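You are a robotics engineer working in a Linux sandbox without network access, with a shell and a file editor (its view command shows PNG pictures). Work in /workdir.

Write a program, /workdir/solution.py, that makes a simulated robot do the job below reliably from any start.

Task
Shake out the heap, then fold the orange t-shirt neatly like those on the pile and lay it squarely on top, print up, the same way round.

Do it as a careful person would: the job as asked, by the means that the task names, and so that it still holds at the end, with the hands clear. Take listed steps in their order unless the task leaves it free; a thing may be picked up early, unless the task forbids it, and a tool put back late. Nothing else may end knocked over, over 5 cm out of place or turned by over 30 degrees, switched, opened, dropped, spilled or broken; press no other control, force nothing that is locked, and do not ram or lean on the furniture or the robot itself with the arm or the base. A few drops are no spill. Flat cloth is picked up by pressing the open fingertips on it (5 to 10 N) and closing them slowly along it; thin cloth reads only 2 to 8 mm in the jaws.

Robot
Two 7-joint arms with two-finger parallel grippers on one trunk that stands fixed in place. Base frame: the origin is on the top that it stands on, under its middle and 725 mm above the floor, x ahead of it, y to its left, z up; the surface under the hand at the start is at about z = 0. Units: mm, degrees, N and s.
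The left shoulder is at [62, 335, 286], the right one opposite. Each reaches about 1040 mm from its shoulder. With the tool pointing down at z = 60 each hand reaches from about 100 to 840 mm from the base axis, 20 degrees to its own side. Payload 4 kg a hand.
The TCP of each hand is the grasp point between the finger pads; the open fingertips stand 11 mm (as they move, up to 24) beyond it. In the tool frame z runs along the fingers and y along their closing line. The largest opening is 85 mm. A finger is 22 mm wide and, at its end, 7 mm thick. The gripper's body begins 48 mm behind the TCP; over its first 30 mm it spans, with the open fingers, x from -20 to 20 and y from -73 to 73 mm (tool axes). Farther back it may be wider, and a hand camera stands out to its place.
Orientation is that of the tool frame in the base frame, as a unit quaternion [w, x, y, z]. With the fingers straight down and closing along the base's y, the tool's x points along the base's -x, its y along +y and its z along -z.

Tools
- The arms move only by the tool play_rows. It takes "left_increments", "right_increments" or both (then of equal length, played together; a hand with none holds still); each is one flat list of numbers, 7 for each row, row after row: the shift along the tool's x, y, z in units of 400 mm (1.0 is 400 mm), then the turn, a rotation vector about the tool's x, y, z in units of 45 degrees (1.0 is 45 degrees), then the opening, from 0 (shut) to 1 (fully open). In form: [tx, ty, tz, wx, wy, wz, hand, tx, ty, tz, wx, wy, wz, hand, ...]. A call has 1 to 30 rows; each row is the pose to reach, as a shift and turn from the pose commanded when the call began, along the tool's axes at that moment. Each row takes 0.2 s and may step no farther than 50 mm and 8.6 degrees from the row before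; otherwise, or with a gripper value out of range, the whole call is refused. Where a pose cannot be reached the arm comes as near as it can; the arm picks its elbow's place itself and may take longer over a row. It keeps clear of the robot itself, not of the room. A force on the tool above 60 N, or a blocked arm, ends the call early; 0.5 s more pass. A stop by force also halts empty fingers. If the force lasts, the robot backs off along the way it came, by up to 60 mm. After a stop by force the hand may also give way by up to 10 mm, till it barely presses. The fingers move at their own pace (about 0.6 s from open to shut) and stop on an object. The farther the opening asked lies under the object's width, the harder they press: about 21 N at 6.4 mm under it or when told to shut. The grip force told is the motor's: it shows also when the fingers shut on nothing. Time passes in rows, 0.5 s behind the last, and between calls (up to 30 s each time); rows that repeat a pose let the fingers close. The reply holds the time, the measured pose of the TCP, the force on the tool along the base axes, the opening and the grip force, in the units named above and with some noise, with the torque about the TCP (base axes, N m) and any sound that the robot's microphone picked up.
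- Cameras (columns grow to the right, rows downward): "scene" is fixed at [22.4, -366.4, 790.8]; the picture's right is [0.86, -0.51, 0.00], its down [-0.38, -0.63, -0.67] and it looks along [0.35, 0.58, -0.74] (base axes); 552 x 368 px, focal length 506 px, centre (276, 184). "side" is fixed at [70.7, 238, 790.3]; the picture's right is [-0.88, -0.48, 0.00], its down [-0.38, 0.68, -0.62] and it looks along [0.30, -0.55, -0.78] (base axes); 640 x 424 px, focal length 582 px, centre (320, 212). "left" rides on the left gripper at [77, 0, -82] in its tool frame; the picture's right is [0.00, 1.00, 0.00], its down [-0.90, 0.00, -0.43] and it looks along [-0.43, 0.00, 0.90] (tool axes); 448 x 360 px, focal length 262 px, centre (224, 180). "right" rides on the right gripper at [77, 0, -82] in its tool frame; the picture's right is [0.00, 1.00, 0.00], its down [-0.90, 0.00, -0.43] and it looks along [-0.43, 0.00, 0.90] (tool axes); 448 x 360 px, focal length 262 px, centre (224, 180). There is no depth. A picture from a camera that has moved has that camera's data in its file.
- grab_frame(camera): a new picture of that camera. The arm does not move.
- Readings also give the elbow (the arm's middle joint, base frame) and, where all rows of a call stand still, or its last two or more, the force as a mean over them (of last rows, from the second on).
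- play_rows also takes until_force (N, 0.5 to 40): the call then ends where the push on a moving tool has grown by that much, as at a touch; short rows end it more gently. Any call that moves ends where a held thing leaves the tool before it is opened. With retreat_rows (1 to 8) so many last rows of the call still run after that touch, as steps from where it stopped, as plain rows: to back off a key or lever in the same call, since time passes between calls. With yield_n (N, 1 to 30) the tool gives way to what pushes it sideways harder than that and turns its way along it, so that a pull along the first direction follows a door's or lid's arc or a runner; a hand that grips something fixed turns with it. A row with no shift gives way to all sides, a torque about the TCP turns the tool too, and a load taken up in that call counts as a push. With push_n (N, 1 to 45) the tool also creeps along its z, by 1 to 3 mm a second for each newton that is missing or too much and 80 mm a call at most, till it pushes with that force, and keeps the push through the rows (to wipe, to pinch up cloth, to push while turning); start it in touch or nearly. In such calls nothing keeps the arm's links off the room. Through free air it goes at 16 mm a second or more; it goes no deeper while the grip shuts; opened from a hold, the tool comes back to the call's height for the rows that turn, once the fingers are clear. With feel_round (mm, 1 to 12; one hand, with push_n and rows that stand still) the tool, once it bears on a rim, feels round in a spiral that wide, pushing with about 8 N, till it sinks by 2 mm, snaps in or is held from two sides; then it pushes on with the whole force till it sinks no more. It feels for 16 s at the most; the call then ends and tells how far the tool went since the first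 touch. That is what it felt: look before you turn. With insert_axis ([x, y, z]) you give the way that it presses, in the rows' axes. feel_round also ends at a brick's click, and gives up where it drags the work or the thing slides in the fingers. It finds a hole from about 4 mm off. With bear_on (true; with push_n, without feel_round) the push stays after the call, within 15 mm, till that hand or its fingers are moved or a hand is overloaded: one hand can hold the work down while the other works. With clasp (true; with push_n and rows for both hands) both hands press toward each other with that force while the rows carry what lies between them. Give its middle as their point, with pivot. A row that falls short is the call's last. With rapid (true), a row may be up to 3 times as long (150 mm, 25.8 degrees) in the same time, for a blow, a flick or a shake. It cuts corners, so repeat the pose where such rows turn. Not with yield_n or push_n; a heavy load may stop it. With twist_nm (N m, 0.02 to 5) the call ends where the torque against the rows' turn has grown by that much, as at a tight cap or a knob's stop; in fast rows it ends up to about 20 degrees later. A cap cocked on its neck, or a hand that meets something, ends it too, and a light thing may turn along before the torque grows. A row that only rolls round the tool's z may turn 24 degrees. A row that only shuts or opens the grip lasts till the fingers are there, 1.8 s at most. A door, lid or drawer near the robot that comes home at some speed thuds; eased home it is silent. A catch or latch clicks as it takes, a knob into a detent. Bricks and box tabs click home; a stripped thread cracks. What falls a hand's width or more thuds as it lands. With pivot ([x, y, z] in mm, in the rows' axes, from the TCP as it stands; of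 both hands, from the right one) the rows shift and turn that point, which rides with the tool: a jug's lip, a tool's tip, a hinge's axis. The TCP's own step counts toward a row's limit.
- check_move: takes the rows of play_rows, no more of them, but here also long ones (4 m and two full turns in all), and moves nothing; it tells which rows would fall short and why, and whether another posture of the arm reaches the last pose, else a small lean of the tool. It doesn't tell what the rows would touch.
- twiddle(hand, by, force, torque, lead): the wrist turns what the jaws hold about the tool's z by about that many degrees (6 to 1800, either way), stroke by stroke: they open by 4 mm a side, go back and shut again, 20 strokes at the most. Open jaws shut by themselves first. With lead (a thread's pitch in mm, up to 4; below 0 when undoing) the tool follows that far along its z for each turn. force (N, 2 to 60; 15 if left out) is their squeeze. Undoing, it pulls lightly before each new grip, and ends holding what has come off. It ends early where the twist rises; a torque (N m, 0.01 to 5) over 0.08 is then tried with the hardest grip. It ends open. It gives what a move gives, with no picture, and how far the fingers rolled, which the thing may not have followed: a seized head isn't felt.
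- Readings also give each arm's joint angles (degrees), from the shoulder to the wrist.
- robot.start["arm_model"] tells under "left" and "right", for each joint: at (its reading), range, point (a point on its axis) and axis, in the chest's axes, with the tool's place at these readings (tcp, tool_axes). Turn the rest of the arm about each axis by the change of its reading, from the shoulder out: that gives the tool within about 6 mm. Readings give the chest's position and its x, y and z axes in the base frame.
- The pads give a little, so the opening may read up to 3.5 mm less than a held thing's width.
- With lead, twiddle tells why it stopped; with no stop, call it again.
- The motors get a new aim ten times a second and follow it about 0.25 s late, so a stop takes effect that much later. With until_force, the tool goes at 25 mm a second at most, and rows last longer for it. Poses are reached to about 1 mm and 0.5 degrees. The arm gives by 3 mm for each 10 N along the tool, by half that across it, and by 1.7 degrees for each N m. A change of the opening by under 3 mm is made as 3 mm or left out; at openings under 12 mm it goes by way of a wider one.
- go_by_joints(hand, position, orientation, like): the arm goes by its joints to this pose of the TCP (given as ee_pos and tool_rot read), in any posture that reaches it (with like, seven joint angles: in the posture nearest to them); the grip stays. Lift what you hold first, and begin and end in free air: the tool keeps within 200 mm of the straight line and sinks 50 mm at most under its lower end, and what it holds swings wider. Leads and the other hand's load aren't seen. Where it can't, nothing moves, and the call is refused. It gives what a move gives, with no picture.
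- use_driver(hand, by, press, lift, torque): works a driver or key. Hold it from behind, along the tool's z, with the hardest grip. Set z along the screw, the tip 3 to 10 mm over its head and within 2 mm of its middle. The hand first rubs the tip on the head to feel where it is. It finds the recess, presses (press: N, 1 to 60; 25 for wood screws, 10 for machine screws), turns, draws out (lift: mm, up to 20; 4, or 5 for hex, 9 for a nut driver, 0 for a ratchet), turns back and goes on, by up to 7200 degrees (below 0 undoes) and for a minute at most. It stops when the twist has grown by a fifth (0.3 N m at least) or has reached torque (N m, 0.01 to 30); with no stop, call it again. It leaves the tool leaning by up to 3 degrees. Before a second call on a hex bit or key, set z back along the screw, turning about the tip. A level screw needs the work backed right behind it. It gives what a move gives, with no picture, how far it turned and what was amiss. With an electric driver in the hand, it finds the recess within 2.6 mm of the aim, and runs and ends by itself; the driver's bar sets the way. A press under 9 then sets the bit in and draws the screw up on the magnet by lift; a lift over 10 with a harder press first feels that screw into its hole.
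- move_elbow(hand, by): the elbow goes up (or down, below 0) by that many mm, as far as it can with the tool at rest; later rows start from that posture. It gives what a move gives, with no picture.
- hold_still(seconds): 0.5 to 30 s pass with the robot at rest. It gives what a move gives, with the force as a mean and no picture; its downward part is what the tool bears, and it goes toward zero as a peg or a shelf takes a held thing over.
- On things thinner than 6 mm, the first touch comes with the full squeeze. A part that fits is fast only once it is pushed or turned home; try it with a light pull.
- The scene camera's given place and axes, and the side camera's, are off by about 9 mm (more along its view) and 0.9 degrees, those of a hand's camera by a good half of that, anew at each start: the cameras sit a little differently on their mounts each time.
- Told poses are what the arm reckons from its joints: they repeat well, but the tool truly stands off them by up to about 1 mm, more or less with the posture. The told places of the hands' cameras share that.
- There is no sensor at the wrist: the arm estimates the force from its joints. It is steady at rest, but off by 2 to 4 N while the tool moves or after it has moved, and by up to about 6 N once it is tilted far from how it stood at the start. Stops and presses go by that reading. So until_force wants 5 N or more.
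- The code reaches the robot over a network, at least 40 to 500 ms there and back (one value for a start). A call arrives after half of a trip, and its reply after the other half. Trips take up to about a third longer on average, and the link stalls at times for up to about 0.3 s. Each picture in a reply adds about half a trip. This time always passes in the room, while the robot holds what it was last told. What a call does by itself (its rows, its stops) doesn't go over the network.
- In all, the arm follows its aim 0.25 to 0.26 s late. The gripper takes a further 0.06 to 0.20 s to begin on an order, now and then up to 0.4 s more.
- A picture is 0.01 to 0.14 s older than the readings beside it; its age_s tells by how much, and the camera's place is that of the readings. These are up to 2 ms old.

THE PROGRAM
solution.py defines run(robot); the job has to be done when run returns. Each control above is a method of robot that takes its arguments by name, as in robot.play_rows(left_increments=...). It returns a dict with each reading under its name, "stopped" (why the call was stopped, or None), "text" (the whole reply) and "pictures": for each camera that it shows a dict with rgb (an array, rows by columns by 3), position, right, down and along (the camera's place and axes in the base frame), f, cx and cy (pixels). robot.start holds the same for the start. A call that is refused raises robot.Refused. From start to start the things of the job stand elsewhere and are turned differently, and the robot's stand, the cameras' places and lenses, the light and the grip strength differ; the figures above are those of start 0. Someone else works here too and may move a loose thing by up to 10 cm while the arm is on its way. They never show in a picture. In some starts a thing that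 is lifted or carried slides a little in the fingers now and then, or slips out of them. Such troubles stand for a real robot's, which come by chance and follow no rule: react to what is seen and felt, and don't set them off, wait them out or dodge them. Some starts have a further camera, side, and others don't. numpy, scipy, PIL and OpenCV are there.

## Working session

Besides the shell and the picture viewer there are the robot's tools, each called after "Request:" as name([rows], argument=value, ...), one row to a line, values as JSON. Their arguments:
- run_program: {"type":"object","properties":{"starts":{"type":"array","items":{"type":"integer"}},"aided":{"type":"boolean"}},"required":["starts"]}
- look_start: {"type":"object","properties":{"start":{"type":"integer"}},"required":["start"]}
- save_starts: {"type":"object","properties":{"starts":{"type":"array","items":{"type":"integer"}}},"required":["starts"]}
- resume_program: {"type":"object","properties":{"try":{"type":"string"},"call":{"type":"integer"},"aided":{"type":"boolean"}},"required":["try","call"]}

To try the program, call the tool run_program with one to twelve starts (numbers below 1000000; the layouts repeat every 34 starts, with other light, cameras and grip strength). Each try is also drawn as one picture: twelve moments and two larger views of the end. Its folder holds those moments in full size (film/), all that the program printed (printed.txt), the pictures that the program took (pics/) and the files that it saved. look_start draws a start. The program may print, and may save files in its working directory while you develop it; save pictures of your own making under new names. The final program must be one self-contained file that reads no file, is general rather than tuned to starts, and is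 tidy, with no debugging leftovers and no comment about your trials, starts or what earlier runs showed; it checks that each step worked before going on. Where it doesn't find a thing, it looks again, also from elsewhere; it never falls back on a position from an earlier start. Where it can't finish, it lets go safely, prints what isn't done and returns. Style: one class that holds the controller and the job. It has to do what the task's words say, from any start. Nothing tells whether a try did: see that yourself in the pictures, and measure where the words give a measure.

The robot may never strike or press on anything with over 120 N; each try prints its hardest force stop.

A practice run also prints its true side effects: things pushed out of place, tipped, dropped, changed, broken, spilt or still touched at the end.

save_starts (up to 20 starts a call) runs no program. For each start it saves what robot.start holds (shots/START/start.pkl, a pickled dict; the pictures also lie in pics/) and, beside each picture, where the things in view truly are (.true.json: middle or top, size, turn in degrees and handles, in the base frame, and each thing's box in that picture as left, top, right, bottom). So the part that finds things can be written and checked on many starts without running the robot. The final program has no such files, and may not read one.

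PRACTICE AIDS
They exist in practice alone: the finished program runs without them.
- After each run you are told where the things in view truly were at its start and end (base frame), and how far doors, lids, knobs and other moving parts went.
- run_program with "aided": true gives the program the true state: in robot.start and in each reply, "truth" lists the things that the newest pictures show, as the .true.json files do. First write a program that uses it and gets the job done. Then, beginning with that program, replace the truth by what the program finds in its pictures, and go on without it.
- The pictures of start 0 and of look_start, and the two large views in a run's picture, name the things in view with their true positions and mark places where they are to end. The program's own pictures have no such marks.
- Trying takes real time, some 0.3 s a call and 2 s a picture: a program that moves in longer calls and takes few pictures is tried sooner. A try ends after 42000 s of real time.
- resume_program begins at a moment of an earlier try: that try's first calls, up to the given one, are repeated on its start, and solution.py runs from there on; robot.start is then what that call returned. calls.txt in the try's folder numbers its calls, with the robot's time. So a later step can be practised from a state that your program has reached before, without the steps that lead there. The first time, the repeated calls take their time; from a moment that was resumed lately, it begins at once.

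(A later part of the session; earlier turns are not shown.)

```bash
cd /workdir; sed -n 1,420p dev/main.py
```

```text
"""Shakes out a crumpled t-shirt, folds it like those on the pile and lays it on top of them.

Lengths are in mm and angles in degrees, in the base frame. A pose of a hand is
[x, y, z, yaw, lean x, lean y, opening], a way is a list of poses. A frame on the table is
(origin, heading), with y along the heading and x to the right of it; a shirt's frame has its
origin in the middle of the hem and heads for the collar.
"""
from itertools import permutations, product

import cv2
import numpy as np
from scipy import ndimage
from scipy.spatial.transform import Rotation

HANDS = ("left", "right")
SIDE = {"left": 1, "right": -1}
OPEN, AJAR = 85.0, 26.0
FINGERTIP = 24.0
UPPER_ARM, FOREARM, HAND = 421.0, 314.0, 309.5
CAMERA = np.array([77.0, 0.0, -82.0])
# Balls (x, y, z, radius) that cover the hand, in the tool frame; RADII adds those of the arm.
HAND_BALLS = np.array([
    [0, 0, -12, 14], [0, 46, -58, 24], [0, -46, -58, 24], [0, 0, -100, 42], [80, 0, -85, 28],
    [-45, 0, -125, 24], [48, 24, -175, 30], [48, -24, -175, 30], [0, 0, -170, 46],
    [0, 0, -240, 46], [0, 0, -310, 52]], float)
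RADII = np.r_[HAND_BALLS[:, 3], 45, 50, 64, 52, 52]
ELBOW_SHARE = np.r_[np.zeros(len(HAND_BALLS)), 1, 2, 3, 2, 1] / 3
CLEARANCE = 22.0
SILL_FROM_END = 680.0
PILE_RIM = np.array([10.0, 13.0])
RAISED = np.array([0, 0, 70.0, 0, 0, 0, 0])

UNSEEN, OTHER, MAT, WOOD, CLOTH = range(5)
FINGER_GREY = np.array([1.045, 1.0, 0.985])
CELL = 2.5
GRID = np.stack(np.meshgrid(np.arange(-350, 950, CELL), np.arange(-950, 650, CELL), indexing="ij"), -1)

# The outline of half a t-shirt, in widths and lengths of the folded one.
PATTERN = np.array([(0, 0), (0.85, 0), (0.85, 1.12), (1.05, 1.12), (1.2, 1.42), (0.8, 1.7), (0.3, 1.88), (0, 1.88)])

# How a hand may stand during a gesture: least, most and best value and the cost of a degree off it, for
# the half turn of the hand, its yaw, and its pitch and lean at the pinch, aloft and at the release.
FOLDING = np.array([(0, 1, 0.5, 0), (-25, 25, 0, 0.15), (-35, 35, 0, 0.06), (-3, 2, 0, 0.5), (-50, 50, 0, 0.02),
                    (-40, 45, 5, 0.02), (-45, 45, 0, 0.05), (-25, 45, 30, 0.08)]).T
HANGING = np.array([(0, 1, 0.5, 0), (-25, 25, 0, 0.15), (-35, 35, 0, 0.06), (-3, 2, 0, 0.5), (-60, 60, 0, 0.03),
                    (-65, 65, 0, 0.02), (-45, 45, 0, 0.04), (-45, 45, 20, 0.04)]).T
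CARRYING = np.array([(0, 1, 0.5, 0), (-20, 20, 0, 0.15), (-30, 30, 0, 0.1), (-3, 2, 0, 0.5), (-80, 80, 0, 0.015),
                     (-70, 70, 10, 0.015), (-55, 55, 0, 0.05), (-45, 55, 25, 0.06)]).T

CUFF_INSET, CUFF_SPAN, CUFF_DRAG = 24, 420, 50
HEM_DRAG, DIP = 55, 290
INSET, FOLD_LIFT, OVERSHOOT, EDGE_TIP, PRESS = 26, 0.9, 10, 3, 8
HEM_WIDTH, SHOULDER_WIDTH = 0.92, 0.92
HALF_INSET, HALF_TIP, HEM_SHORT = 28, 6, 30
# Ways to hold the folded shirt: at which end (0 is the collar's), how far from its sides (None: one hand), at what cost.
HOLDS = [(0, (12, 12), 0), (180, (12, 12), 14), (180, (12, 42), 18), (180, (42, 12), 18), (140, None, 60), (-140, None, 60)]
CARRY_INSET, DEEPER, CARRY_TIP, CARRY_DRAG, FOLD_DRAG, CARRY_LANDING, CARRY_TAUT = 30, 8, 10, 55, 25, 16, 3


def unit(angle):
    return np.stack([np.cos(np.radians(angle)), np.sin(np.radians(angle))], -1)


def bearing(v):
    return np.degrees(np.arctan2(v[..., 1], v[..., 0]))


def wrap(angle):
    return (angle + 180) % 360 - 180


def left_of(v):
    return np.stack([-v[..., 1], v[..., 0]], -1)


def norm(v):
    return np.sqrt((v * v).sum(-1))


def over(x):
    return np.maximum(x, 0)


def dear(want):
    """What a want of margin costs."""
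    return want + want ** 2 / 12


def acos(x):
    return np.degrees(np.arccos(np.clip(x, -1, 1)))


def world(frame, points):
    return frame[0] + np.asarray(points) @ unit(frame[1] + np.array([-90, 0]))


def local(frame, points):
    return (points - frame[0]) @ unit(frame[1] + np.array([-90, 0])).T


def lookup(chart, points):
    index = np.clip(np.round((points - GRID[0, 0]) / CELL).astype(int), 0, np.array(chart.shape) - 1)
    return chart[index[..., 0], index[..., 1]]


def attitude(poses):
    """The tool's axes at these poses, as the columns of rotation matrices."""
    flat = poses.reshape(-1, 7)
    zero = np.zeros(len(flat))
    lean = Rotation.from_rotvec(np.c_[-flat[:, 5], flat[:, 4], zero], degrees=True)
    yaw = Rotation.from_rotvec(np.c_[zero, zero, flat[:, 3]], degrees=True)
    return ((lean * yaw).as_matrix() * [-1, 1, -1]).reshape(*poses.shape[:-1], 3, 3)


def as_pose(place, axes, opening):
    lean = unit(bearing(-axes[:, 2])) * acos(-axes[2, 2])
    upright = Rotation.from_rotvec([lean[1], -lean[0], 0], degrees=True).apply(-axes[:, 0])
    return np.r_[place, bearing(upright), lean, opening]


def drawn_back(poses, by):
    """These poses, moved back along the fingers."""
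    poses = np.array(poses, float)
    poses[..., :3] -= by * attitude(poses)[..., 2]
    return poses


def gesture(path, tilts):
    """Ways of a hand, one for each row of tilts, whose fingertips follow a path, with approach and retreat.

    The path's rows are x, y, z, the bearing of the closing line, the stage (0 at the pinch,
    1 aloft, 2 at the release), the opening and by how much the outer finger is tipped down.
    """
    closing = unit(path[:, 3])
    blend = over(1 - np.abs(path[:, 4] - np.arange(3)[:, None]))
    ways = np.zeros((len(tilts), len(path), 7))
    ways[..., :3], ways[..., 6] = path[:, :3], path[:, 5]
    ways[..., 3] = path[:, 3] + 90 + 180 * np.round(tilts[:, :1]) + tilts[:, 1:2]
    pitch, lean = tilts[:, 2::2] @ blend, tilts[:, 3::2] @ blend - path[:, 6]
    ways[..., 4:6] = pitch[..., None] * left_of(closing) + lean[..., None] * closing
    ways = drawn_back(ways, FINGERTIP)
    before, after = drawn_back(ways[:, :1], 45), drawn_back(ways[:, -1:], 40)
    after[..., 6] = AJAR
    return np.concatenate([before + RAISED, before, ways, after, after + RAISED], 1)


def between(ways, step, turn):
    """These ways with poses put in, so that all move together in steps no longer than those given."""
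    legs = np.diff(ways, axis=-2)
    lean, yaw = norm(legs[..., 4:6]), np.abs(legs[..., 3])
    need = np.maximum(norm(legs[..., :3]) / step, (np.hypot(yaw, lean) + 0.3 * np.minimum(yaw, lean)) / turn)
    counts = np.ceil(need.max(tuple(range(need.ndim - 1)))).clip(1).astype(int)
    poses = [ways[..., k, :] + legs[..., k, :] * (i + 1) / n for k, n in enumerate(counts) for i in range(n)]
    return np.stack([ways[..., 0, :]] + poses, -2)


def white_balance(picture):
    """The gains that give the grey fingers, the darkest things at the picture's foot, their usual colour."""
    foot = cv2.GaussianBlur(picture["rgb"].astype(np.float32), (0, 0), 1.5)[-70:].reshape(-1, 3)
    low, high = np.percentile(foot.sum(1), (8, 28))
    fingers = foot[(foot.sum(1) >= low) & (foot.sum(1) <= high)].mean(0)
    return FINGER_GREY * fingers[1] / fingers


def classify(picture):
    """What each pixel shows, told by its colour."""
    rgb = cv2.GaussianBlur(picture["rgb"].astype(np.float32) / 255, (0, 0), 0.9)
    light, red, yellow = cv2.split(cv2.cvtColor(rgb, cv2.COLOR_RGB2Lab))
    warmth = np.hypot(red, yellow) / (light + 16)
    cloth = (red > np.interp(light, [20, 40, 60, 70, 78, 85], [10.5, 14.5, 17.5, 15.5, 11.5, 7])) & (yellow > red)
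    if (cloth & (red > 20)).any():
        # Where sunlight saturates the red channel, only the other two tell the cloth from wood.
        spread = rgb[..., 1] - rgb[..., 2]
        glaring = spread > max(0.87 * np.percentile(spread[cloth & (red > 20)], 90), 0.24)
        cloth = np.where((rgb[..., 0] > 0.95) & (light > 78), glaring, cloth)
    mat = (red < -3) & (red < -0.3 * yellow) & (light > 12) & (light < 80)
    wood = (warmth > 0.15) & (yellow > 8) & ~cloth & ~mat
    if wood.any():
        wood &= warmth > 0.65 * np.percentile(warmth[wood], 70)
    return np.select([cloth, mat, wood], [CLOTH, MAT, WOOD], OTHER).astype(np.uint8)


def flatten(picture, height, image=None):
    """What the picture (or an image made of it) shows at each cell of the grid, taken to lie at this height."""
    ray = np.dstack([GRID, np.full(GRID.shape[:2], height)]) - picture["position"]
    scale = picture["f"] / np.maximum(ray @ picture["along"], 1.0)
    column = ray @ picture["right"] * scale + picture["cx"] - 0.5
    row = ray @ picture["down"] * scale + picture["cy"] - 0.5
    image = classify(picture) if image is None else image
    return cv2.remap(image, column.astype(np.float32), row.astype(np.float32), cv2.INTER_NEAREST)


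def mosaic(pictures, height):
    """One chart of several pictures; each cell comes from the steepest view that isn't hidden."""
    charts = np.array([flatten(p, height) for p in pictures])
    doubt = np.array([norm(GRID - np.array(p["position"][:2])) for p in pictures])
    doubt += 2000 * (charts == OTHER) + 4000 * (charts == UNSEEN)
    return np.take_along_axis(charts, doubt.argmin(0)[None], 0)[0]


def patches(mask, least_area):
    """The connected parts of a mask, with their holes filled, the largest first."""
    labels, _ = ndimage.label(ndimage.binary_opening(mask, iterations=2))
    areas = np.bincount(labels.ravel())[1:] * CELL ** 2
    return [ndimage.binary_fill_holes(labels == k + 1) for k in np.argsort(-areas) if areas[k] > least_area]


def cut_off(chart, patch):
    return (chart[ndimage.binary_dilation(patch, iterations=3)] == UNSEEN).any()


def print_on(chart, patch):
    """The points of the print on this patch of cloth, or None."""
    found = patches(patch & (chart != CLOTH) & (chart != WOOD), 2500)
    return GRID[found[0]] if found else None


def corners(frame, cloth, margins):
    """Where to pinch the end of the cloth that is farthest behind this frame, so far from its left and right side."""
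    x, y = local(frame, cloth).T
    places = np.percentile(x[y < y.min() + 75], (2, 98)) + np.multiply(margins, (1, -1))
    return np.array([(at, y[np.abs(x - at) < 6].min()) for at in places])


class ShirtFolder:
    """Drives both arms, reads the cameras and does the job."""

    def __init__(self, robot):
        self.robot, self.now = robot, robot.start
        chest, axes = np.array(self.now["chest position"]), np.array(self.now["chest axes"])
        self.arm, self.shoulder = {}, {}
        for hand in HANDS:
            model = self.now["arm_model"][hand]
            axis, point = np.array(model["axis"]) @ axes, np.array(model["point"]) @ axes + chest
            axis /= norm(axis)[:, None]
            self.arm[hand] = dict(
                at=np.array(model["at"]), range=np.array(model["range"]), point=point, axis=axis,
                cross=np.cross(np.eye(3), axis[:, None]), tcp=np.array(model["tcp"]) @ axes + chest,
                tool=(np.array(model["tool_axes"]) @ axes).T)
            self.shoulder[hand] = np.r_[point[0, :2], point[1, 2]]
        self.opening = {hand: OPEN for hand in HANDS}
        self.random = np.random.default_rng(0)
        self.wall = self.space = self.mat = None
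        self.sill = -np.inf
        self.things = np.full(GRID.shape[:2], 1000.0)
        self.pile = self.pile_size = self.pile_top = self.pile_height = self.pile_print = None
        self.cloth, self.clutter, self.print_up = None, None, False
        self.good_tilts, self.usable_holds = {}, []
        self.squint = {hand: np.zeros(2) for hand in HANDS}
        self.gains = {hand: white_balance(self.now["pictures"][hand]) for hand in HANDS}

    # ---- readings

    def joints(self, hand):
        return np.array(self.now[hand + "_joint angles"], float)

    def rotation(self, hand):
        return Rotation.from_quat(np.roll(self.now[hand + "_tool_rot"], -1))

    def pose(self, hand):
        return as_pose(self.now[hand + "_ee_pos"], self.rotation(hand).as_matrix(), self.opening[hand])

    def holds(self, hands):
        return all(self.now[hand + "_grip_width"] > 0.5 for hand in hands)

    def corrected(self, hand, picture):
        """The picture without its camera's colour cast and squint."""
        curves = [np.interp(picture["rgb"][..., k], (0, 160, 255), (0, 160 * gain, 255)) for k, gain in enumerate(self.gains[hand])]
        rgb = np.dstack(curves).round().astype(np.uint8)
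        return dict(picture, rgb=rgb, cx=picture["cx"] + self.squint[hand][0], cy=picture["cy"] + self.squint[hand][1])

    def picture(self, hand):
        return self.corrected(hand, self.robot.grab_frame(camera=hand)["pictures"][hand])

    # ---- the model of the arms

    def chain(self, hand, q):
        """The tool's place and axes, and each joint's point and axis, at the joint angles q."""
        arm = self.arm[hand]
        turns = np.moveaxis(np.radians(q - arm["at"]), -1, 0)[..., None, None]
        rot, shift = np.broadcast_to(np.eye(3), q.shape[:-1] + (3, 3)), np.zeros(3)
        points, axes = [], []
        for point, axis, cross, turn in zip(arm["point"], arm["axis"], arm["cross"], turns):
            points.append(rot @ point + shift)
            axes.append(rot @ axis)
            rot = rot @ (np.eye(3) + np.sin(turn) * cross + (1 - np.cos(turn)) * (cross @ cross))
            shift = points[-1] - rot @ point
        return rot @ arm["tcp"] + shift, rot @ arm["tool"], np.stack(points, -2), np.stack(axes, -2)

    def follow(self, hand, q, place, goal):
        """The joint angles nearest to q that bring the tool to a pose close by."""
        for _ in range(2):
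            tcp, tool, points, axes = self.chain(hand, q)
            error = np.concatenate([(place - tcp) / 1000, np.cross(tool, goal, axis=-2).sum(-1) / 2], -1)
            effect = np.concatenate([np.cross(axes, (tcp[..., None, :] - points) / 1000), axes], -1)
            step = effect @ np.linalg.solve(np.swapaxes(effect, -1, -2) @ effect + 1e-4 * np.eye(6), error[..., None])
            q = q + np.clip(np.degrees(step[..., 0]), -30, 30)
        return q

    def solve(self, hand, poses):
        """The joint angles for these poses with the elbow up."""
        goal = attitude(poses)
        wrist = poses[..., :3] - HAND * goal[..., 2] - self.shoulder[hand]
        far = np.clip(norm(wrist), 200, UPPER_ARM + FOREARM - 5)
        q = np.zeros(poses.shape)
        q[..., 0] = -SIDE[hand] * bearing(wrist)
        q[..., 1] = acos(wrist[..., 2] / norm(wrist))
        q[..., 1] -= acos((UPPER_ARM ** 2 + far ** 2 - FOREARM ** 2) / (2 * UPPER_ARM * far))
        q[..., 3] = 180 - acos((UPPER_ARM ** 2 + FOREARM ** 2 - far ** 2) / (2 * UPPER_ARM * FOREARM))
        rest = np.swapaxes(self.chain(hand, q)[1], -1, -2) @ goal
        q[..., 4] = SIDE[hand] * bearing(-rest[..., :2, 2])
        q[..., 5] = acos(rest[..., 2, 2])
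        q[..., 6] = -SIDE[hand] * bearing(rest[..., 2, :2])
        return self.follow(hand, q, poses[..., :3], goal)

    def track(self, hand, q, ways):
        """The joint angles along these ways, as the arm takes them from q."""
        goals, angles = attitude(ways), []
        for k in range(ways.shape[-2]):
            q = self.follow(hand, q, ways[..., k, :3], goals[..., k, :, :])
            angles.append(q)
        return np.stack(angles, -2)

    def balls(self, hand, q):
        tcp, tool, points, _ = self.chain(hand, q)
        elbow, wrist = points[..., 3, :], points[..., 5, :]
        links = [wrist + (elbow - wrist) * t for t in (1 / 3, 2 / 3, 1)]
        links += [elbow + (self.shoulder[hand] - elbow) * t for t in (1 / 3, 2 / 3)]
        gripper = tcp[..., None, :] + HAND_BALLS[:, :3] @ np.swapaxes(tool, -1, -2)
        return np.concatenate([gripper, np.stack(links, -2)], -2)

    def room(self, hand, balls, sway):
        """How far an arm's balls keep from the wall and its sill, the robot's stand and the table's things."""
        x, y, z = np.moveaxis(balls, -1, 0)
        along, wall = np.moveaxis(-local(self.wall, balls[..., :2]), -1, 0)
        sill = np.sqrt(over(wall - 62) ** 2 + over(np.abs(z - 185) - 20) ** 2 + over(self.sill - along) ** 2)
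        foot = np.sqrt(over(np.abs(x + 25) - 65) ** 2 + y ** 2 + over(z - 100) ** 2) - 32
        mast = np.hypot(np.hypot(x + 0.3 * over(z - 110), y), over(z - 900)) - 22
        gap = np.minimum.reduce([wall - sway[..., None] * ELBOW_SHARE, sill, foot, mast]) - RADII
        for side, shoulder in self.shoulder.items():
            n = len(HAND_BALLS) if side == hand else len(RADII)
            column = np.hypot(norm(balls[..., :n, :2] - shoulder[:2]), over(z[..., :n] - shoulder[2])) - 55
            gap[..., :n] = np.minimum(gap[..., :n], np.minimum(column, norm(balls[..., :n, :] - shoulder) - 78) - RADII[:n])
        below = np.minimum(z, np.hypot(lookup(self.things, balls[..., :2]), over(z - 45))) + 15 - RADII
        return np.minimum(gap.min(-1), below[..., 1:].min(-1))

    @staticmethod
    def apart(a, b):
        square = (a * a).sum(-1)[..., :, None] + (b * b).sum(-1)[..., None, :] - 2 * a @ np.swapaxes(b, -1, -2)
        return (np.sqrt(over(square)) - RADII[:, None] - RADII).min((-1, -2))

    def ease(self, hand, q):
        """The least margin of each posture, in clearance or its worth in joint travel, and its balls."""
        low, high = self.arm[hand]["range"].T
        balls = self.balls(hand, q)
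        travel = np.minimum(q - low, high - q) * [3, 3, 3, 7, 3, 4, 3]
        margins = [travel.min(-1), 2 * (q[..., 3] - 12), 14 + np.abs(q[..., 5])]
        # The elbow's place is the less certain, the farther it has swung out and the straighter the wrist is.
        sway = 2 * np.abs(q[..., 2]) + 3 * over(35 - np.abs(q[..., 5]))
        return np.minimum.reduce(margins + [self.room(hand, balls, sway)]), balls

    # ---- planning

    def rate(self, hand, ways, bias):
        """The best of these ways for one arm: their numbers, want of margin, cost and balls."""
        count = ways.shape[1]
        timed = between(np.dstack([ways, np.tile(np.arange(count), (len(ways), 1))]), 120, 30)
        poses = timed[..., :7]
        q = self.track(hand, self.solve(hand, ways[:, 0]), poses)
        ease, balls = self.ease(hand, q)
        miss = norm(self.chain(hand, q)[0] - poses[..., :3]).max(1)
        jump = np.abs(np.diff(q, axis=1)).max((1, 2), initial=0)
        want = np.maximum.reduce([over(CLEARANCE - ease.min(1)), miss - 3, (jump - 55) / 2])
        cost = dear(want) + bias + 0.03 * over(50 - ease.min(1))
        best = np.argsort(cost)[:50]
        moments = np.arange(0, count - 0.9, 0.5)
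        shares = np.array([np.interp(moments, timed[0, :, 7], one) for one in np.eye(poses.shape[1])])
        return best, want[best], cost[best], np.einsum("wpbx,pm->wmbx", balls[best], shares, optimize=True)

    def rests(self, hand):
        """Places where a hand may wait while the other works."""
        poses = np.array([np.r_[self.shoulder[hand][:2] + far * unit(angle), 360, angle + 180, 0, 0, OPEN]
                          for far in (300, 420) for angle in range(-120, 121, 20)])
        effort = np.abs(self.solve(hand, poses) - self.joints(hand))
        return poses[:, None], 0.015 * (effort.max(1) + effort[:, 0])

    def pair(self, left, right):
        """Of two arms' rated ways, the pair that fits best: its cost, want of margin and the ways' numbers."""
        alone = left[2][:, None] + right[2]
        best = (np.inf,)
        for chunk in np.array_split(np.argsort(alone, axis=None), alone.size // 60 + 1)[:12]:
            i, j = np.unravel_index(chunk, alone.shape)
            if alone[i[0], j[0]] >= best[0]:
                break
            clash = over(CLEARANCE - self.apart(left[3][i], right[3][j]).min(-1))
            cost = alone[i, j] + dear(clash)
            k = cost.argmin()
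            want = max(left[1][i[k]], right[1][j[k]], clash[k])
            best = min(best, (cost[k], want, left[0][i[k]], right[0][j[k]]))
        return best

    def choose(self, options):
        """From (ways, bias) for one hand or both, the ways that fit best together; an idle hand gets a rest."""
        options = {hand: options.get(hand) or self.rests(hand) for hand in HANDS}
        numbers = self.pair(*(self.rate(hand, *options[hand]) for hand in HANDS))[2:]
        return {hand: options[hand][0][k] for hand, k in zip(HANDS, numbers)}

    def fit(self, paths, style, rounds, enough=0):
        """Searches the hands' tilts for these paths (hand -> path): gives the cost, want of margin and ways."""
        least, most, best, weight = style
        tilts, ways, rated = {}, {}, {}
        known = {hand: self.good_tilts.setdefault((hand, style.tobytes()), []) for hand in paths}
        for hand in HANDS:
            if hand in paths:
                fresh = best + (self.random.uniform(least, most, (64, 8)) - best) * self.random.uniform(0.3, 1, (64, 1))
                tilts[hand] = np.array(known[hand][-24:] + list(fresh))[:64]
            else:
                ways[hand], bias = self.rests(hand)
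                rated[hand] = self.rate(hand, ways[hand], bias)
        for k in range(rounds):
```

```bash
cd /workdir; sed -n 420,850p dev/main.py
```

```text
        for k in range(rounds):
            for hand, path in paths.items():
                ways[hand] = gesture(path, tilts[hand])
                rated[hand] = self.rate(hand, ways[hand], np.abs(tilts[hand] - best) @ weight)
            cost, want, *numbers = self.pair(rated["left"], rated["right"])
            if want < enough or want > 110 - 20 * min(k, 3) or k == rounds - 1:
                break
            for hand in paths:
                parents = tilts[hand][np.r_[[numbers[HANDS.index(hand)]] * 40, np.repeat(rated[hand][0][:8], 3)]]
                change = self.random.normal(0, 0.25 * 0.75 ** k, parents.shape) * (self.random.random(parents.shape) < 0.5)
                change[0] = 0
                tilts[hand] = np.clip(parents + change * (most - least), least, most)
        if want < CLEARANCE:
            for hand in paths:
                known[hand].append(tilts[hand][numbers[HANDS.index(hand)]])
        return cost, want, {hand: ways[hand][k] for hand, k in zip(HANDS, numbers)}

    def share(self, paths, style, rough=False):
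        """Gives one or two paths to the hands that do them best: the cost, want of margin, ways and hands."""
        orders = sorted(permutations(HANDS, len(paths)), key=lambda hands: sum(
            norm(path[:, :2] - self.shoulder[hand][:2]).mean() for hand, path in zip(hands, paths)))
        best = (np.inf,)
        for k, hands in enumerate(orders * (1 if rough else 12)):
            found = self.fit(dict(zip(hands, paths)), style, *((4, 2) if rough else (8,)))
            best = min(best, (*found, hands), key=lambda item: item[0])
            if best[1] < (8 if rough else k - 3):
                break
        return best

    def margin(self, tracks):
        """The least margin while the arms go through these joint angles; near its ends a way may be as tight as they."""
        found = {hand: self.ease(hand, track) for hand, track in tracks.items()}
        done = {hand: np.r_[0, np.cumsum(norm(np.diff(track, axis=0)))] for hand, track in tracks.items()}
        gaps = [(self.apart(found["left"][1], found["right"][1]), done["left"] + done["right"])]
        for hand in HANDS:
            gaps += [(found[hand][0], done[hand]), (found[hand][1][:, 0, 2] - 135, done[hand])]
        return min(np.min(gap + np.maximum(over(CLEARANCE - gap[0]) * over(1 - gone / 90),
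                                           over(CLEARANCE - gap[-1]) * over(1 - (gone[-1] - gone) / 90))) for gap, gone in gaps)

    def route_margin(self, route):
        tracks = {hand: self.joints(hand)[None] for hand in HANDS}
        for leg in route:
            tracks = {hand: np.r_[track, np.linspace(track[-1], leg.get(hand, track[-1]), 20)] for hand, track in tracks.items()}
        return self.margin(tracks)

    def with_stop(self, route, hand, end):
        """The route with a random stop for this arm, drawn in and raised, before it goes to its end."""
        via = self.joints(hand) + (end - self.joints(hand)) * self.random.uniform(0.1, 0.9)
        lift, bend = self.random.uniform(-15, 30), self.random.uniform(70, 125)
        via[:6] = via[0] + self.random.uniform(-50, 40), lift, 0, bend, 0, min(180 - lift - bend, 100)
        k = self.random.integers([leg.get(hand) is end for leg in route].index(True) + 1)
        return route[:k] + [{hand: via}] + route[k:]

    def route(self, ends, detour):
        """Legs (hand -> joint angles) that lead to these postures through free air."""
        plain = [[ends]] + [[{hand: ends[hand]} for hand in order] for order in permutations(ends)]
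        best, margin = None, -np.inf
        for attempt in range(3 * detour, 1500):
            if attempt > 240 and attempt % 4:
                route = [{hand: q if q is ends[hand] else self.random.normal(q, (7, 6, 0, 7, 6, 7, 20))
                          for hand, q in leg.items()} for leg in best]
            else:
                route = best if attempt > 480 and len(best) < 5 else plain[attempt % len(plain)]
                for k in self.random.permutation(len(ends))[:(attempt >= 3) + (attempt % 120 >= 60)]:
                    route = self.with_stop(route, *list(ends.items())[k])
            found = self.route_margin(route)
            if found > margin:
                best, margin = route, found
            if margin > 16:
                break
        if margin < 3:
            raise RuntimeError("the arms find no clear way")
        return best

    # ---- moving

    def play(self, rows, **options):
        """Plays up to 30 poses for each hand in one call; tells whether nothing stopped it."""
        increments = {}
        for hand, poses in rows.items():
            back = self.rotation(hand).inv()
            shift = back.apply(poses[:, :3] - self.pose(hand)[:3]) / 400
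            turn = (back * Rotation.from_matrix(attitude(poses))).as_rotvec(degrees=True) / 45
            increments[hand + "_increments"] = np.c_[shift, turn, np.clip(poses[:, 6] / OPEN, 0, 1)].ravel().tolist()
            self.opening[hand] = poses[-1, 6]
        self.now = self.robot.play_rows(**increments, **options)
        return not self.now["stopped"]

    def from_here(self, ways, step, turn):
        full = np.array([[self.pose(hand), *way] for hand, way in ways.items()])
        full[:, :, 3] = np.unwrap(full[:, :, 3], period=360)
        return between(full, step, turn)[:, 1:]

    def move(self, ways, step=42, **options):
        """Takes the hands along these ways; tells whether nothing stopped them."""
        while True:
            rows = self.from_here(ways, step, 7.8)
            if not self.play(dict(zip(ways, rows[:, :30])), **options):
                return False
            if rows.shape[1] <= 30:
                return True
            ways = dict(zip(ways, rows[:, 30:]))

    def swing(self, hand, q):
        """Goes by the joints to this posture; tells whether the robot would."""
        place, axes = self.chain(hand, q)[:2]
        turn = np.roll(Rotation.from_matrix(axes).as_quat(), 1)
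        try:
            self.now = self.robot.go_by_joints(hand=hand, position=place.tolist(), orientation=turn.tolist(), like=q.tolist())
        except self.robot.Refused:
            return False
        return not self.now["stopped"]

    def glide(self, leg, openings):
        """Takes the arms straight through their joints' angles to these postures; tells whether they got there."""
        here = {hand: self.joints(hand) for hand in HANDS}
        count = 1
        for hand, q in leg.items():
            places, axes = self.chain(hand, np.linspace(here[hand], q, 25))[:2]
            turns = Rotation.from_matrix(axes[1:] @ np.swapaxes(axes[:-1], 1, 2)).magnitude()
            count = max(count, int(24 * max(norm(np.diff(places, axis=0)).max() / 40, np.degrees(turns).max() / 7.2)) + 1)
        ways = {}
        for hand, q in leg.items():
            places, axes = self.chain(hand, np.linspace(here[hand], q, count + 1))[:2]
            ways[hand] = np.array([as_pose(place, tool, openings[hand]) for place, tool in zip(places, axes)])
        tracks = {hand: np.tile(q, (count + 2, 1)) for hand, q in here.items()}
        tracks.update({hand: np.vstack([self.track(hand, here[hand], ways[hand]), q]) for hand, q in leg.items()})
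        near = all(np.abs(track[-1] - track[-2]).max() < 35 for track in tracks.values())
        if near and self.margin(tracks) > min(self.route_margin([leg]) - 3, 15):
            return self.move({hand: way[1:] for hand, way in ways.items()}, step=46)
        order = max(permutations(leg), key=lambda hands: self.route_margin([{hand: leg[hand]} for hand in hands]))
        clear = len(leg) == 1 or self.route_margin([{hand: leg[hand]} for hand in order]) > 10
        return clear and all(self.swing(hand, leg[hand]) for hand in order)

    def travel(self, plan):
        """Brings the empty hands, elbows up, to where their ways begin."""
        ends = {hand: self.solve(hand, way[0]) for hand, way in plan.items()}
        openings = {hand: way[0, 6] for hand, way in plan.items()}
        for attempt in range(4):
            if all(self.glide(leg, openings) for leg in self.route(ends, attempt > 0)):
                break
        else:
            raise RuntimeError("the arms can't get to where they are needed")
        for hand, q in ends.items():
            if (np.abs(self.joints(hand) - q) > [5, 5, 5, 5, 12, 12, 12]).any():
                self.swing(hand, q)
        if any(self.opening[hand] != openings[hand] for hand in plan):
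            self.move({hand: way[:1] for hand, way in plan.items()})

    # ---- seeing

    def views(self, hand, target, height, leans=(0, 10, 20, 32, 45)):
        """Poses from which the hand's camera looks down on the target, and their bias."""
        yaw, lean = np.array(list(product(range(0, 360, 15), leans))).T
        poses = np.c_[np.zeros((len(yaw), 3)), yaw, unit(yaw) * lean[:, None], np.full(len(yaw), OPEN)]
        axes = attitude(poses)
        ray = axes @ [-0.33, 0, 0.944]
        poses[:, :3] = target + ray * height / ray[:, 2:] - axes @ CAMERA
        effort = np.abs(self.solve(hand, poses) - self.joints(hand)).max(1)
        return poses[:, None], 0.03 * effort + 0.2 * np.abs(lean - 20)

    def look_at(self, targets, height):
        """Pictures of these points (hand -> x, y, z) from above."""
        options = {}
        for hand, target in targets.items():
            ways, bias = zip(*(self.views(hand, target, height * share) for share in (1, 0.85)))
            options[hand] = np.concatenate(ways), np.r_[bias[0], bias[1] + 3]
        self.travel(self.choose(options))
        return [self.picture(hand) for hand in targets]

    def find_wall(self, pictures):
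        """The wall's foot is the longest line at which the wooden top ends."""
        points, facing = [], []
        for picture in pictures:
            chart = flatten(picture, 0)
            wood, other = (cv2.blur((chart == kind).astype(np.float32), (13, 13)) for kind in (WOOD, OTHER))
            edge = (wood > 0.4) & (other > 0.4)
            points.append(GRID[edge])
            facing.append(bearing(np.stack(np.gradient(other - wood), -1)[edge]))
        points, facing = np.concatenate(points), np.concatenate(facing)
        best = (300, None, None)
        for angle in range(-90, 91):
            edge = points[np.abs(wrap(facing - angle)) < 20]
            far = edge @ unit(angle)
            votes = np.convolve(np.bincount((far[far > 150] // 5).astype(int), minlength=3), [1, 2, 1], "same")
            if votes.max() > best[0]:
                best = (votes.max(), angle, edge[np.abs(far - 5 * votes.argmax() - 2.5) < 12])
        _, angle, edge = best
        if angle is not None:
            self.wall = (edge.mean(0), angle - np.degrees(np.polyfit(edge @ unit(angle + 90), edge @ unit(angle), 1)[0]))

    def survey(self):
        """Finds the wall, the heap and the pile, and charts where there is room for the shirt."""
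        first = self.now["pictures"]
        pictures = [self.corrected(hand, first[hand]) for hand in HANDS]
        self.find_wall(pictures)
        if self.wall is None:
            self.find_wall(first.values())
        if self.wall is None:
            raise RuntimeError("the table's far edge isn't to be seen")
        for hand in HANDS:
            if local(self.wall, self.shoulder[hand][:2])[1] > -UPPER_ARM + 100:
                # So near to the wall, an arm can't swing past it.
                self.arm[hand]["range"][0, 0] = -SIDE[hand] * self.wall[1]
        spots = np.array([[(300, 330), (220, -150)], [(340, 20), (290, -440)], [(420, -120), (120, -600)], [(300, 300), (480, -480)],
                          [(120, 560), (-60, -560)]], float)
        spots -= over(local(self.wall, spots)[..., 1:] + 260) * unit(self.wall[1])
        looks = [dict(zip(HANDS, pair)) for pair in spots]
        for count in range(len(looks) + 2):
            if not looks:
                break
            pictures += self.look_at({hand: np.r_[spot, 0] for hand, spot in looks.pop(0).items()}, 540)
            if count == 0:
                continue
            chart = mosaic(pictures[2:], 25)
            found = [(patch, print_on(chart, patch)) for patch in patches(chart == CLOTH, 12000)]
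            found.sort(key=lambda item: 0 if item[1] is None else -len(item[1]))
            if len(found) > 1 and found[0][1] is not None:
                self.find_wall(pictures)
                self.cloth = GRID[found[1][0]]
                self.chart_table(pictures + self.study_pile(GRID[found[0][0]].mean(0)))
                self.pile_height = self.feel_pile()
                return
            middles = [GRID[patch].mean(0) for patch, _ in found if cut_off(chart, patch)]
            looks[:0] = [{self.carrier(middle): middle} for middle in middles[:1]]
        raise RuntimeError("the heap and the pile aren't both to be seen")

    def calibrate(self, hand, middle):
        """Finds how far the hand's camera squints: seen from one spot, turned about, the cloth must keep its place."""
        toward = unit(bearing(self.shoulder[hand][:2] - middle))
        views = [self.views(hand, np.r_[middle + aside * toward, 0], 410, [19]) for aside in (40, 90, 140)]
        ways = np.concatenate([np.concatenate([np.roll(poses, k * sense, 0) for k in range(0, 11, 2)], 1)
                               for poses, _ in views for sense in (-1, 1)])
        ways[..., 3] = np.unwrap(ways[..., 3], period=360)
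        plan = self.choose({hand: (ways, np.concatenate([np.tile(bias + k, 2) for k, (_, bias) in enumerate(views)]))})
        self.travel(plan)
        pictures = [self.picture(hand)]
        self.move({hand: plan[hand][1:]})
        pictures.append(self.picture(hand))
        near = norm(GRID - pictures[0]["position"][:2]) < 320
        first, second = (near * np.select([chart == MAT, chart > MAT], [1, -1]) for chart in (flatten(p, 8) for p in pictures))
        shifts = np.array(list(product(range(-13, 14), repeat=2)))
        misfit = np.array([(np.roll(first, shift, (0, 1)) * second < 0).sum() for shift in shifts])
        shift = CELL * shifts[misfit <= misfit.min() + 0.04 * np.ptp(misfit)].mean(0)
        if misfit.min() < 0.4 * misfit.mean():
            effects = [np.array([p["right"][:2], p["down"][:2]]).T * p["position"][2] / p["f"] for p in pictures]
            self.squint[hand] += np.linalg.lstsq(effects[1] - effects[0], shift, rcond=0.1)[0]

    def carrier(self, point):
        return min(HANDS, key=lambda hand: norm(point - self.shoulder[hand][:2]))

    def printed_patch(self, picture, height, near):
        """The points of the printed cloth nearest to a place and those of its print, or None."""
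        chart = flatten(picture, height)
        cloth = ndimage.binary_closing(chart == CLOTH, iterations=2)
        found = [(patch, print_on(chart, patch)) for patch in patches(cloth, 12000)]
        found = [item for item in found if item[1] is not None]
        if not found:
            return None
        patch, printed = min(found, key=lambda item: norm(item[1].mean(0) - near))
        # A sunlit board has the cloth's hue, but is paler.
        depth = flatten(picture, height, cv2.cvtColor(cv2.GaussianBlur(picture["rgb"], (0, 0), 0.9), cv2.COLOR_RGB2HSV)[..., 1])
        deep = depth > 0.85 * np.percentile(depth[ndimage.binary_erosion(patch, iterations=6) & (chart == CLOTH)], 25)
        return GRID[(patches(ndimage.binary_closing(patch & deep), 12000) + [patch])[0]], printed

    def study_pile(self, near):
        """Measures the pile from straight above, its height by the print's parallax; gives the pictures."""
        hand = self.carrier(near)
        for attempt in range(4):
            ways, bias = self.views(hand, np.r_[near, 50], 370 + 40 * attempt)
            aside = np.pad(unit(ways[..., 3] + 90) * 110, ((0, 0), (0, 0), (0, 5)))
            ways = np.concatenate([np.concatenate([ways + sign * aside, ways], 1) for sign in (-1, 1)])
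            plan = self.choose({hand: (ways, np.tile(bias, 2))})
            self.travel(plan)
            pictures = [self.picture(hand)]
            self.move({hand: plan[hand][1:]})
            pictures.append(self.picture(hand))
            seen = [self.printed_patch(picture, 0, near) for picture in pictures]
            if any(item is None for item in seen):
                continue
            base = np.array(pictures[0]["position"][:2]) - pictures[1]["position"][:2]
            parallax = (seen[1][1].mean(0) - seen[0][1].mean(0)) @ base / (base @ base)
            self.pile_top = pictures[1]["position"][2] * parallax / (1 + parallax)
            points, printed = self.printed_patch(pictures[1], self.pile_top, near) or seen[1]
            centre, size, angle = cv2.minAreaRect(points.astype(np.float32))
            heading = angle + 90 * (size[1] > size[0])
            heading += 180 * ((printed.mean(0) - centre) @ unit(heading) > 0)
            self.pile, self.pile_size, self.pile_print = (np.array(centre), heading), np.sort(size) + PILE_RIM, printed
            if norm(near - centre) < 50 and self.pile_top > 5 and len(points) * CELL ** 2 > 0.8 * np.prod(size):
                return pictures
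            near = np.array(centre)
        raise RuntimeError("the pile can't be made out")

    def feel_pile(self):
        """Measures the pile's height with a light touch."""
        hand = self.carrier(self.pile[0])
        spots = world(self.pile, list(product((-45, 0, 45), (-60, 0, 50))))
        ways = np.array([[np.r_[spot, self.pile_top + rise, yaw, pitch * unit(yaw), AJAR] for rise in (110, 45, -35)]
                         for spot in spots for yaw in range(0, 360, 30) for pitch in (-22, 0, 22)])
        ways = drawn_back(ways, FINGERTIP)
        effort = np.abs(self.solve(hand, ways[:, 0]) - self.joints(hand)).max(1)
        plan = self.choose({hand: (ways, 0.03 * effort + 0.2 * norm(ways[:, 0, 4:6]) + 0.02 * norm(ways[:, 0, :2] - self.pile[0]))})
        self.travel(plan)
        self.move({hand: plan[hand][1:2]})
        if self.move({hand: plan[hand][2:]}, step=3, until_force=6):
            raise RuntimeError("the pile isn't where it was seen")
        height = drawn_back(self.pose(hand), -FINGERTIP)[2] + 2 - 11 * abs(self.rotation(hand).as_matrix()[2, 0])
        self.move({hand: plan[hand][:1]})
        return height

    def off_pile(self, points):
        return norm(over(np.abs(local(self.pile, points)) - self.pile_size / 2))

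    def chart_table(self, pictures):
        """Charts the free top: the mat, the bare wood between it and the wall, and where the heap lies."""
        charts = np.array([flatten(picture, 0) for picture in pictures])
        green = GRID[patches((charts == MAT).any(0), 0)[0]]
        corners = local(self.wall, green)
        hull = cv2.convexHull(np.round((world(self.wall, np.r_[corners, corners * [1, 0]]) - GRID[0, 0]) / CELL).astype(np.int32))
        table = cv2.fillConvexPoly(np.zeros(GRID.shape[:2], np.uint8), hull[..., ::-1].copy(), 1) > 0
        strip = local(self.wall, GRID)[..., 1] > np.percentile(corners[:, 1], 98) - 10
        free = np.isin(charts, (MAT, CLOTH)).any(0) | (charts == WOOD).any(0) & strip
        free = ndimage.binary_closing(free, np.ones((3, 3)), iterations=4) & (self.off_pile(GRID) > 20) & table
        self.space = CELL * (ndimage.distance_transform_edt(free) - ndimage.distance_transform_edt(~free))
        self.things = CELL * ndimage.distance_transform_edt(free | ~ndimage.binary_erosion(table, iterations=8))
        self.sill = SILL_FROM_END - np.percentile(corners[:, 0], 99.8)
        self.mat = table & ~strip & (self.off_pile(GRID) > 50)

    def see_shirt(self, expected, height=6):
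        """Looks at where the shirt should lie and takes its outline; looks again if it isn't all in view."""
        for attempt in range(4):
            middle = expected.mean(0)
            shift = np.array([0, 130.0])
            targets = {hand: np.r_[middle + SIDE[hand] * shift, 0] for hand in HANDS}
            pictures = self.look_at(targets, 470 + 30 * attempt)
            chart = mosaic(pictures, height)
            found = patches(((chart == CLOTH) | (chart == WOOD) & self.mat) & (self.off_pile(GRID) > 15), 12000)
            if found:
                patch = min(found, key=lambda part: norm(GRID[part].mean(0) - middle))
                expected = self.cloth = GRID[patch]
                self.print_up = print_on(chart, patch) is not None
                foreign = np.all([flatten(picture, height) == OTHER for picture in pictures], 0) & ~patch
                foreign = np.any([self.off_pile(GRID) < 20] + patches(foreign, 1500), 0)
                self.clutter = CELL * ndimage.distance_transform_edt(~foreign)
                if not cut_off(chart, patch):
                    return
        raise RuntimeError("the shirt isn't to be seen")

    def find_hem(self):
        """The frame of a straight edge as long as a hem, with two square corners, and its half length; or None."""
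        width = self.pile_size[0]
        best = (0.86, None)
        for heading in range(0, 360, 2):
            x, y = local((np.zeros(2), heading), self.cloth).T
            edge = np.percentile(y, 0.5)
            near = y < edge + 0.7 * width
            low, high = np.percentile(x[near], (1, 99))
            fill = near.sum() * CELL ** 2 / ((high - low) * 0.7 * width) - 0.05 * abs(high - low - 1.66 * width) / width
            if 1.4 * width < high - low < 1.9 * width and fill > best[0]:
                best = (fill, ((world((0, heading), [(low + high) / 2, edge]), heading), (high - low) / 1.96))
        return best[1]

    def sections(self, frame, levels):
        """Where the shirt begins and ends in x at these values of y."""
        x, y = local(frame, self.cloth).T
        cuts = [x[np.abs(y - level) < 5] for level in levels]
        return np.array([(cut.min(), cut.max()) if len(cut) else (0, 0) for cut in cuts])

    def ends(self, frame, places):
        """Where the shirt begins and where it ends in y at these values of x."""
        x, y = local(frame, self.cloth).T
        cuts = [y[np.abs(x - at) < 4] for at in places]
        return np.array([(cut.min(initial=100), cut.max(initial=0)) for cut in cuts]).T

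    def collar_middle(self, frame):
        """The point halfway between the collar's two tips, which stand out above the shoulders."""
        middles, half = np.arange(-45, 46, CELL), 0.28 * self.pile_size[0]
        heights = (self.ends(frame, middles - half)[1] + self.ends(frame, middles + half)[1]) / 2
        return middles[heights > heights.max() - 1.5].mean(), heights.max()

    def collar_shows(self, frame):
        middle, height = self.collar_middle(frame)
        left, neck, right = self.ends(frame, middle + self.pile_size[0] * np.array([-0.45, 0, 0.45]))[1]
        return abs(middle) < 15 and min(height - neck, height - (left + right) / 2) > 4

    def align(self, frame, folded=False):
        """The frame set on the middle line of the shirt as it lies, and the shirt's length."""
        y = local(frame, self.cloth)[:, 1]
        levels = y.min() + np.ptp(y) * np.linspace(0.12, 0.8 if folded else 0.5, 8)
        middles = list(zip(self.sections(frame, levels).mean(1), levels)) + ([] if folded else [self.collar_middle(frame)] * 4)
        slope, offset = np.polyfit(*np.transpose(middles)[::-1], 1)
        frame = (world(frame, [offset, 0]), frame[1] - np.degrees(np.arctan(slope)))
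        frame = (world(frame, [0, np.median(self.ends(frame, (-60, -30, 30, 60))[0])]), frame[1])
        return frame, np.percentile(local(frame, self.cloth)[:, 1], 99.95)

    def lies_flat(self, frame, length, slack):
        """Tells whether the shirt has its full length and width, and a straight hem."""
        cuts = self.sections(frame, length * np.array([0.1, 0.2, 0.3, 0.4, 0.47, 0.72, 0.79])) / self.pile_size[0]
        hem = self.ends(frame, self.pile_size[0] * np.linspace(-0.65, 0.65, 7))[0]
        wide = np.abs(cuts).min() > 0.74 - slack / 400 and np.abs(cuts[:5]).max() < 0.95 + slack / 200
        straight = np.ptp(hem - np.linspace(hem[0], hem[-1], 7)) < 20 + slack / 2 and abs(hem[0] - hem[-1]) < 34 + slack
        return wide and straight and length > 1.78 * self.pile_size[1] - slack

    def is_oblong(self):
        """Tells whether the shirt fills a rectangle about as wide as the pile."""
        size = np.sort(cv2.minAreaRect(self.cloth.astype(np.float32))[1]) + CELL
        return 0.8 < size[0] / self.pile_size[0] < 1.22 and len(self.cloth) * CELL ** 2 > 0.8 * size.prod()

    # ---- the paths of the fingertips

    @staticmethod
    def laid_out(frame, rows):
        """Rows of a path, given in a frame, in the base frame; what they leave out at the end is zero."""
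        rows = np.array([np.r_[row, np.zeros(7 - len(row))] for row in rows])
        rows[:, :2], rows[:, 3] = world(frame, rows[:, :2]), rows[:, 3] + frame[1]
        return rows

    @staticmethod
    def edge_grip(edge, inset, tip):
        """The first row of a path that pinches an edge from behind, with the outer finger just off the cloth."""
        return edge[0], edge[1] + inset / 2 - 8, 9 + (inset / 2 + 12) * np.sin(np.radians(tip)), 0, 0, inset + 10, tip

    @staticmethod
    def joined(pick, lay):
        """One path of two, with the least turn between them."""
        lay[:, 3] = pick[-1, 3] + wrap(lay[:, 3] - pick[-1, 3])
        return np.r_[pick, lay]

    def shake_paths(self, tips, inset, hang, frame):
        """Two tips of the cloth (left, right) are lifted and drawn apart; the hem comes down on the frame's origin."""
        heap = (tips.mean(0), bearing(tips[0] - tips[1]) + 90)
```

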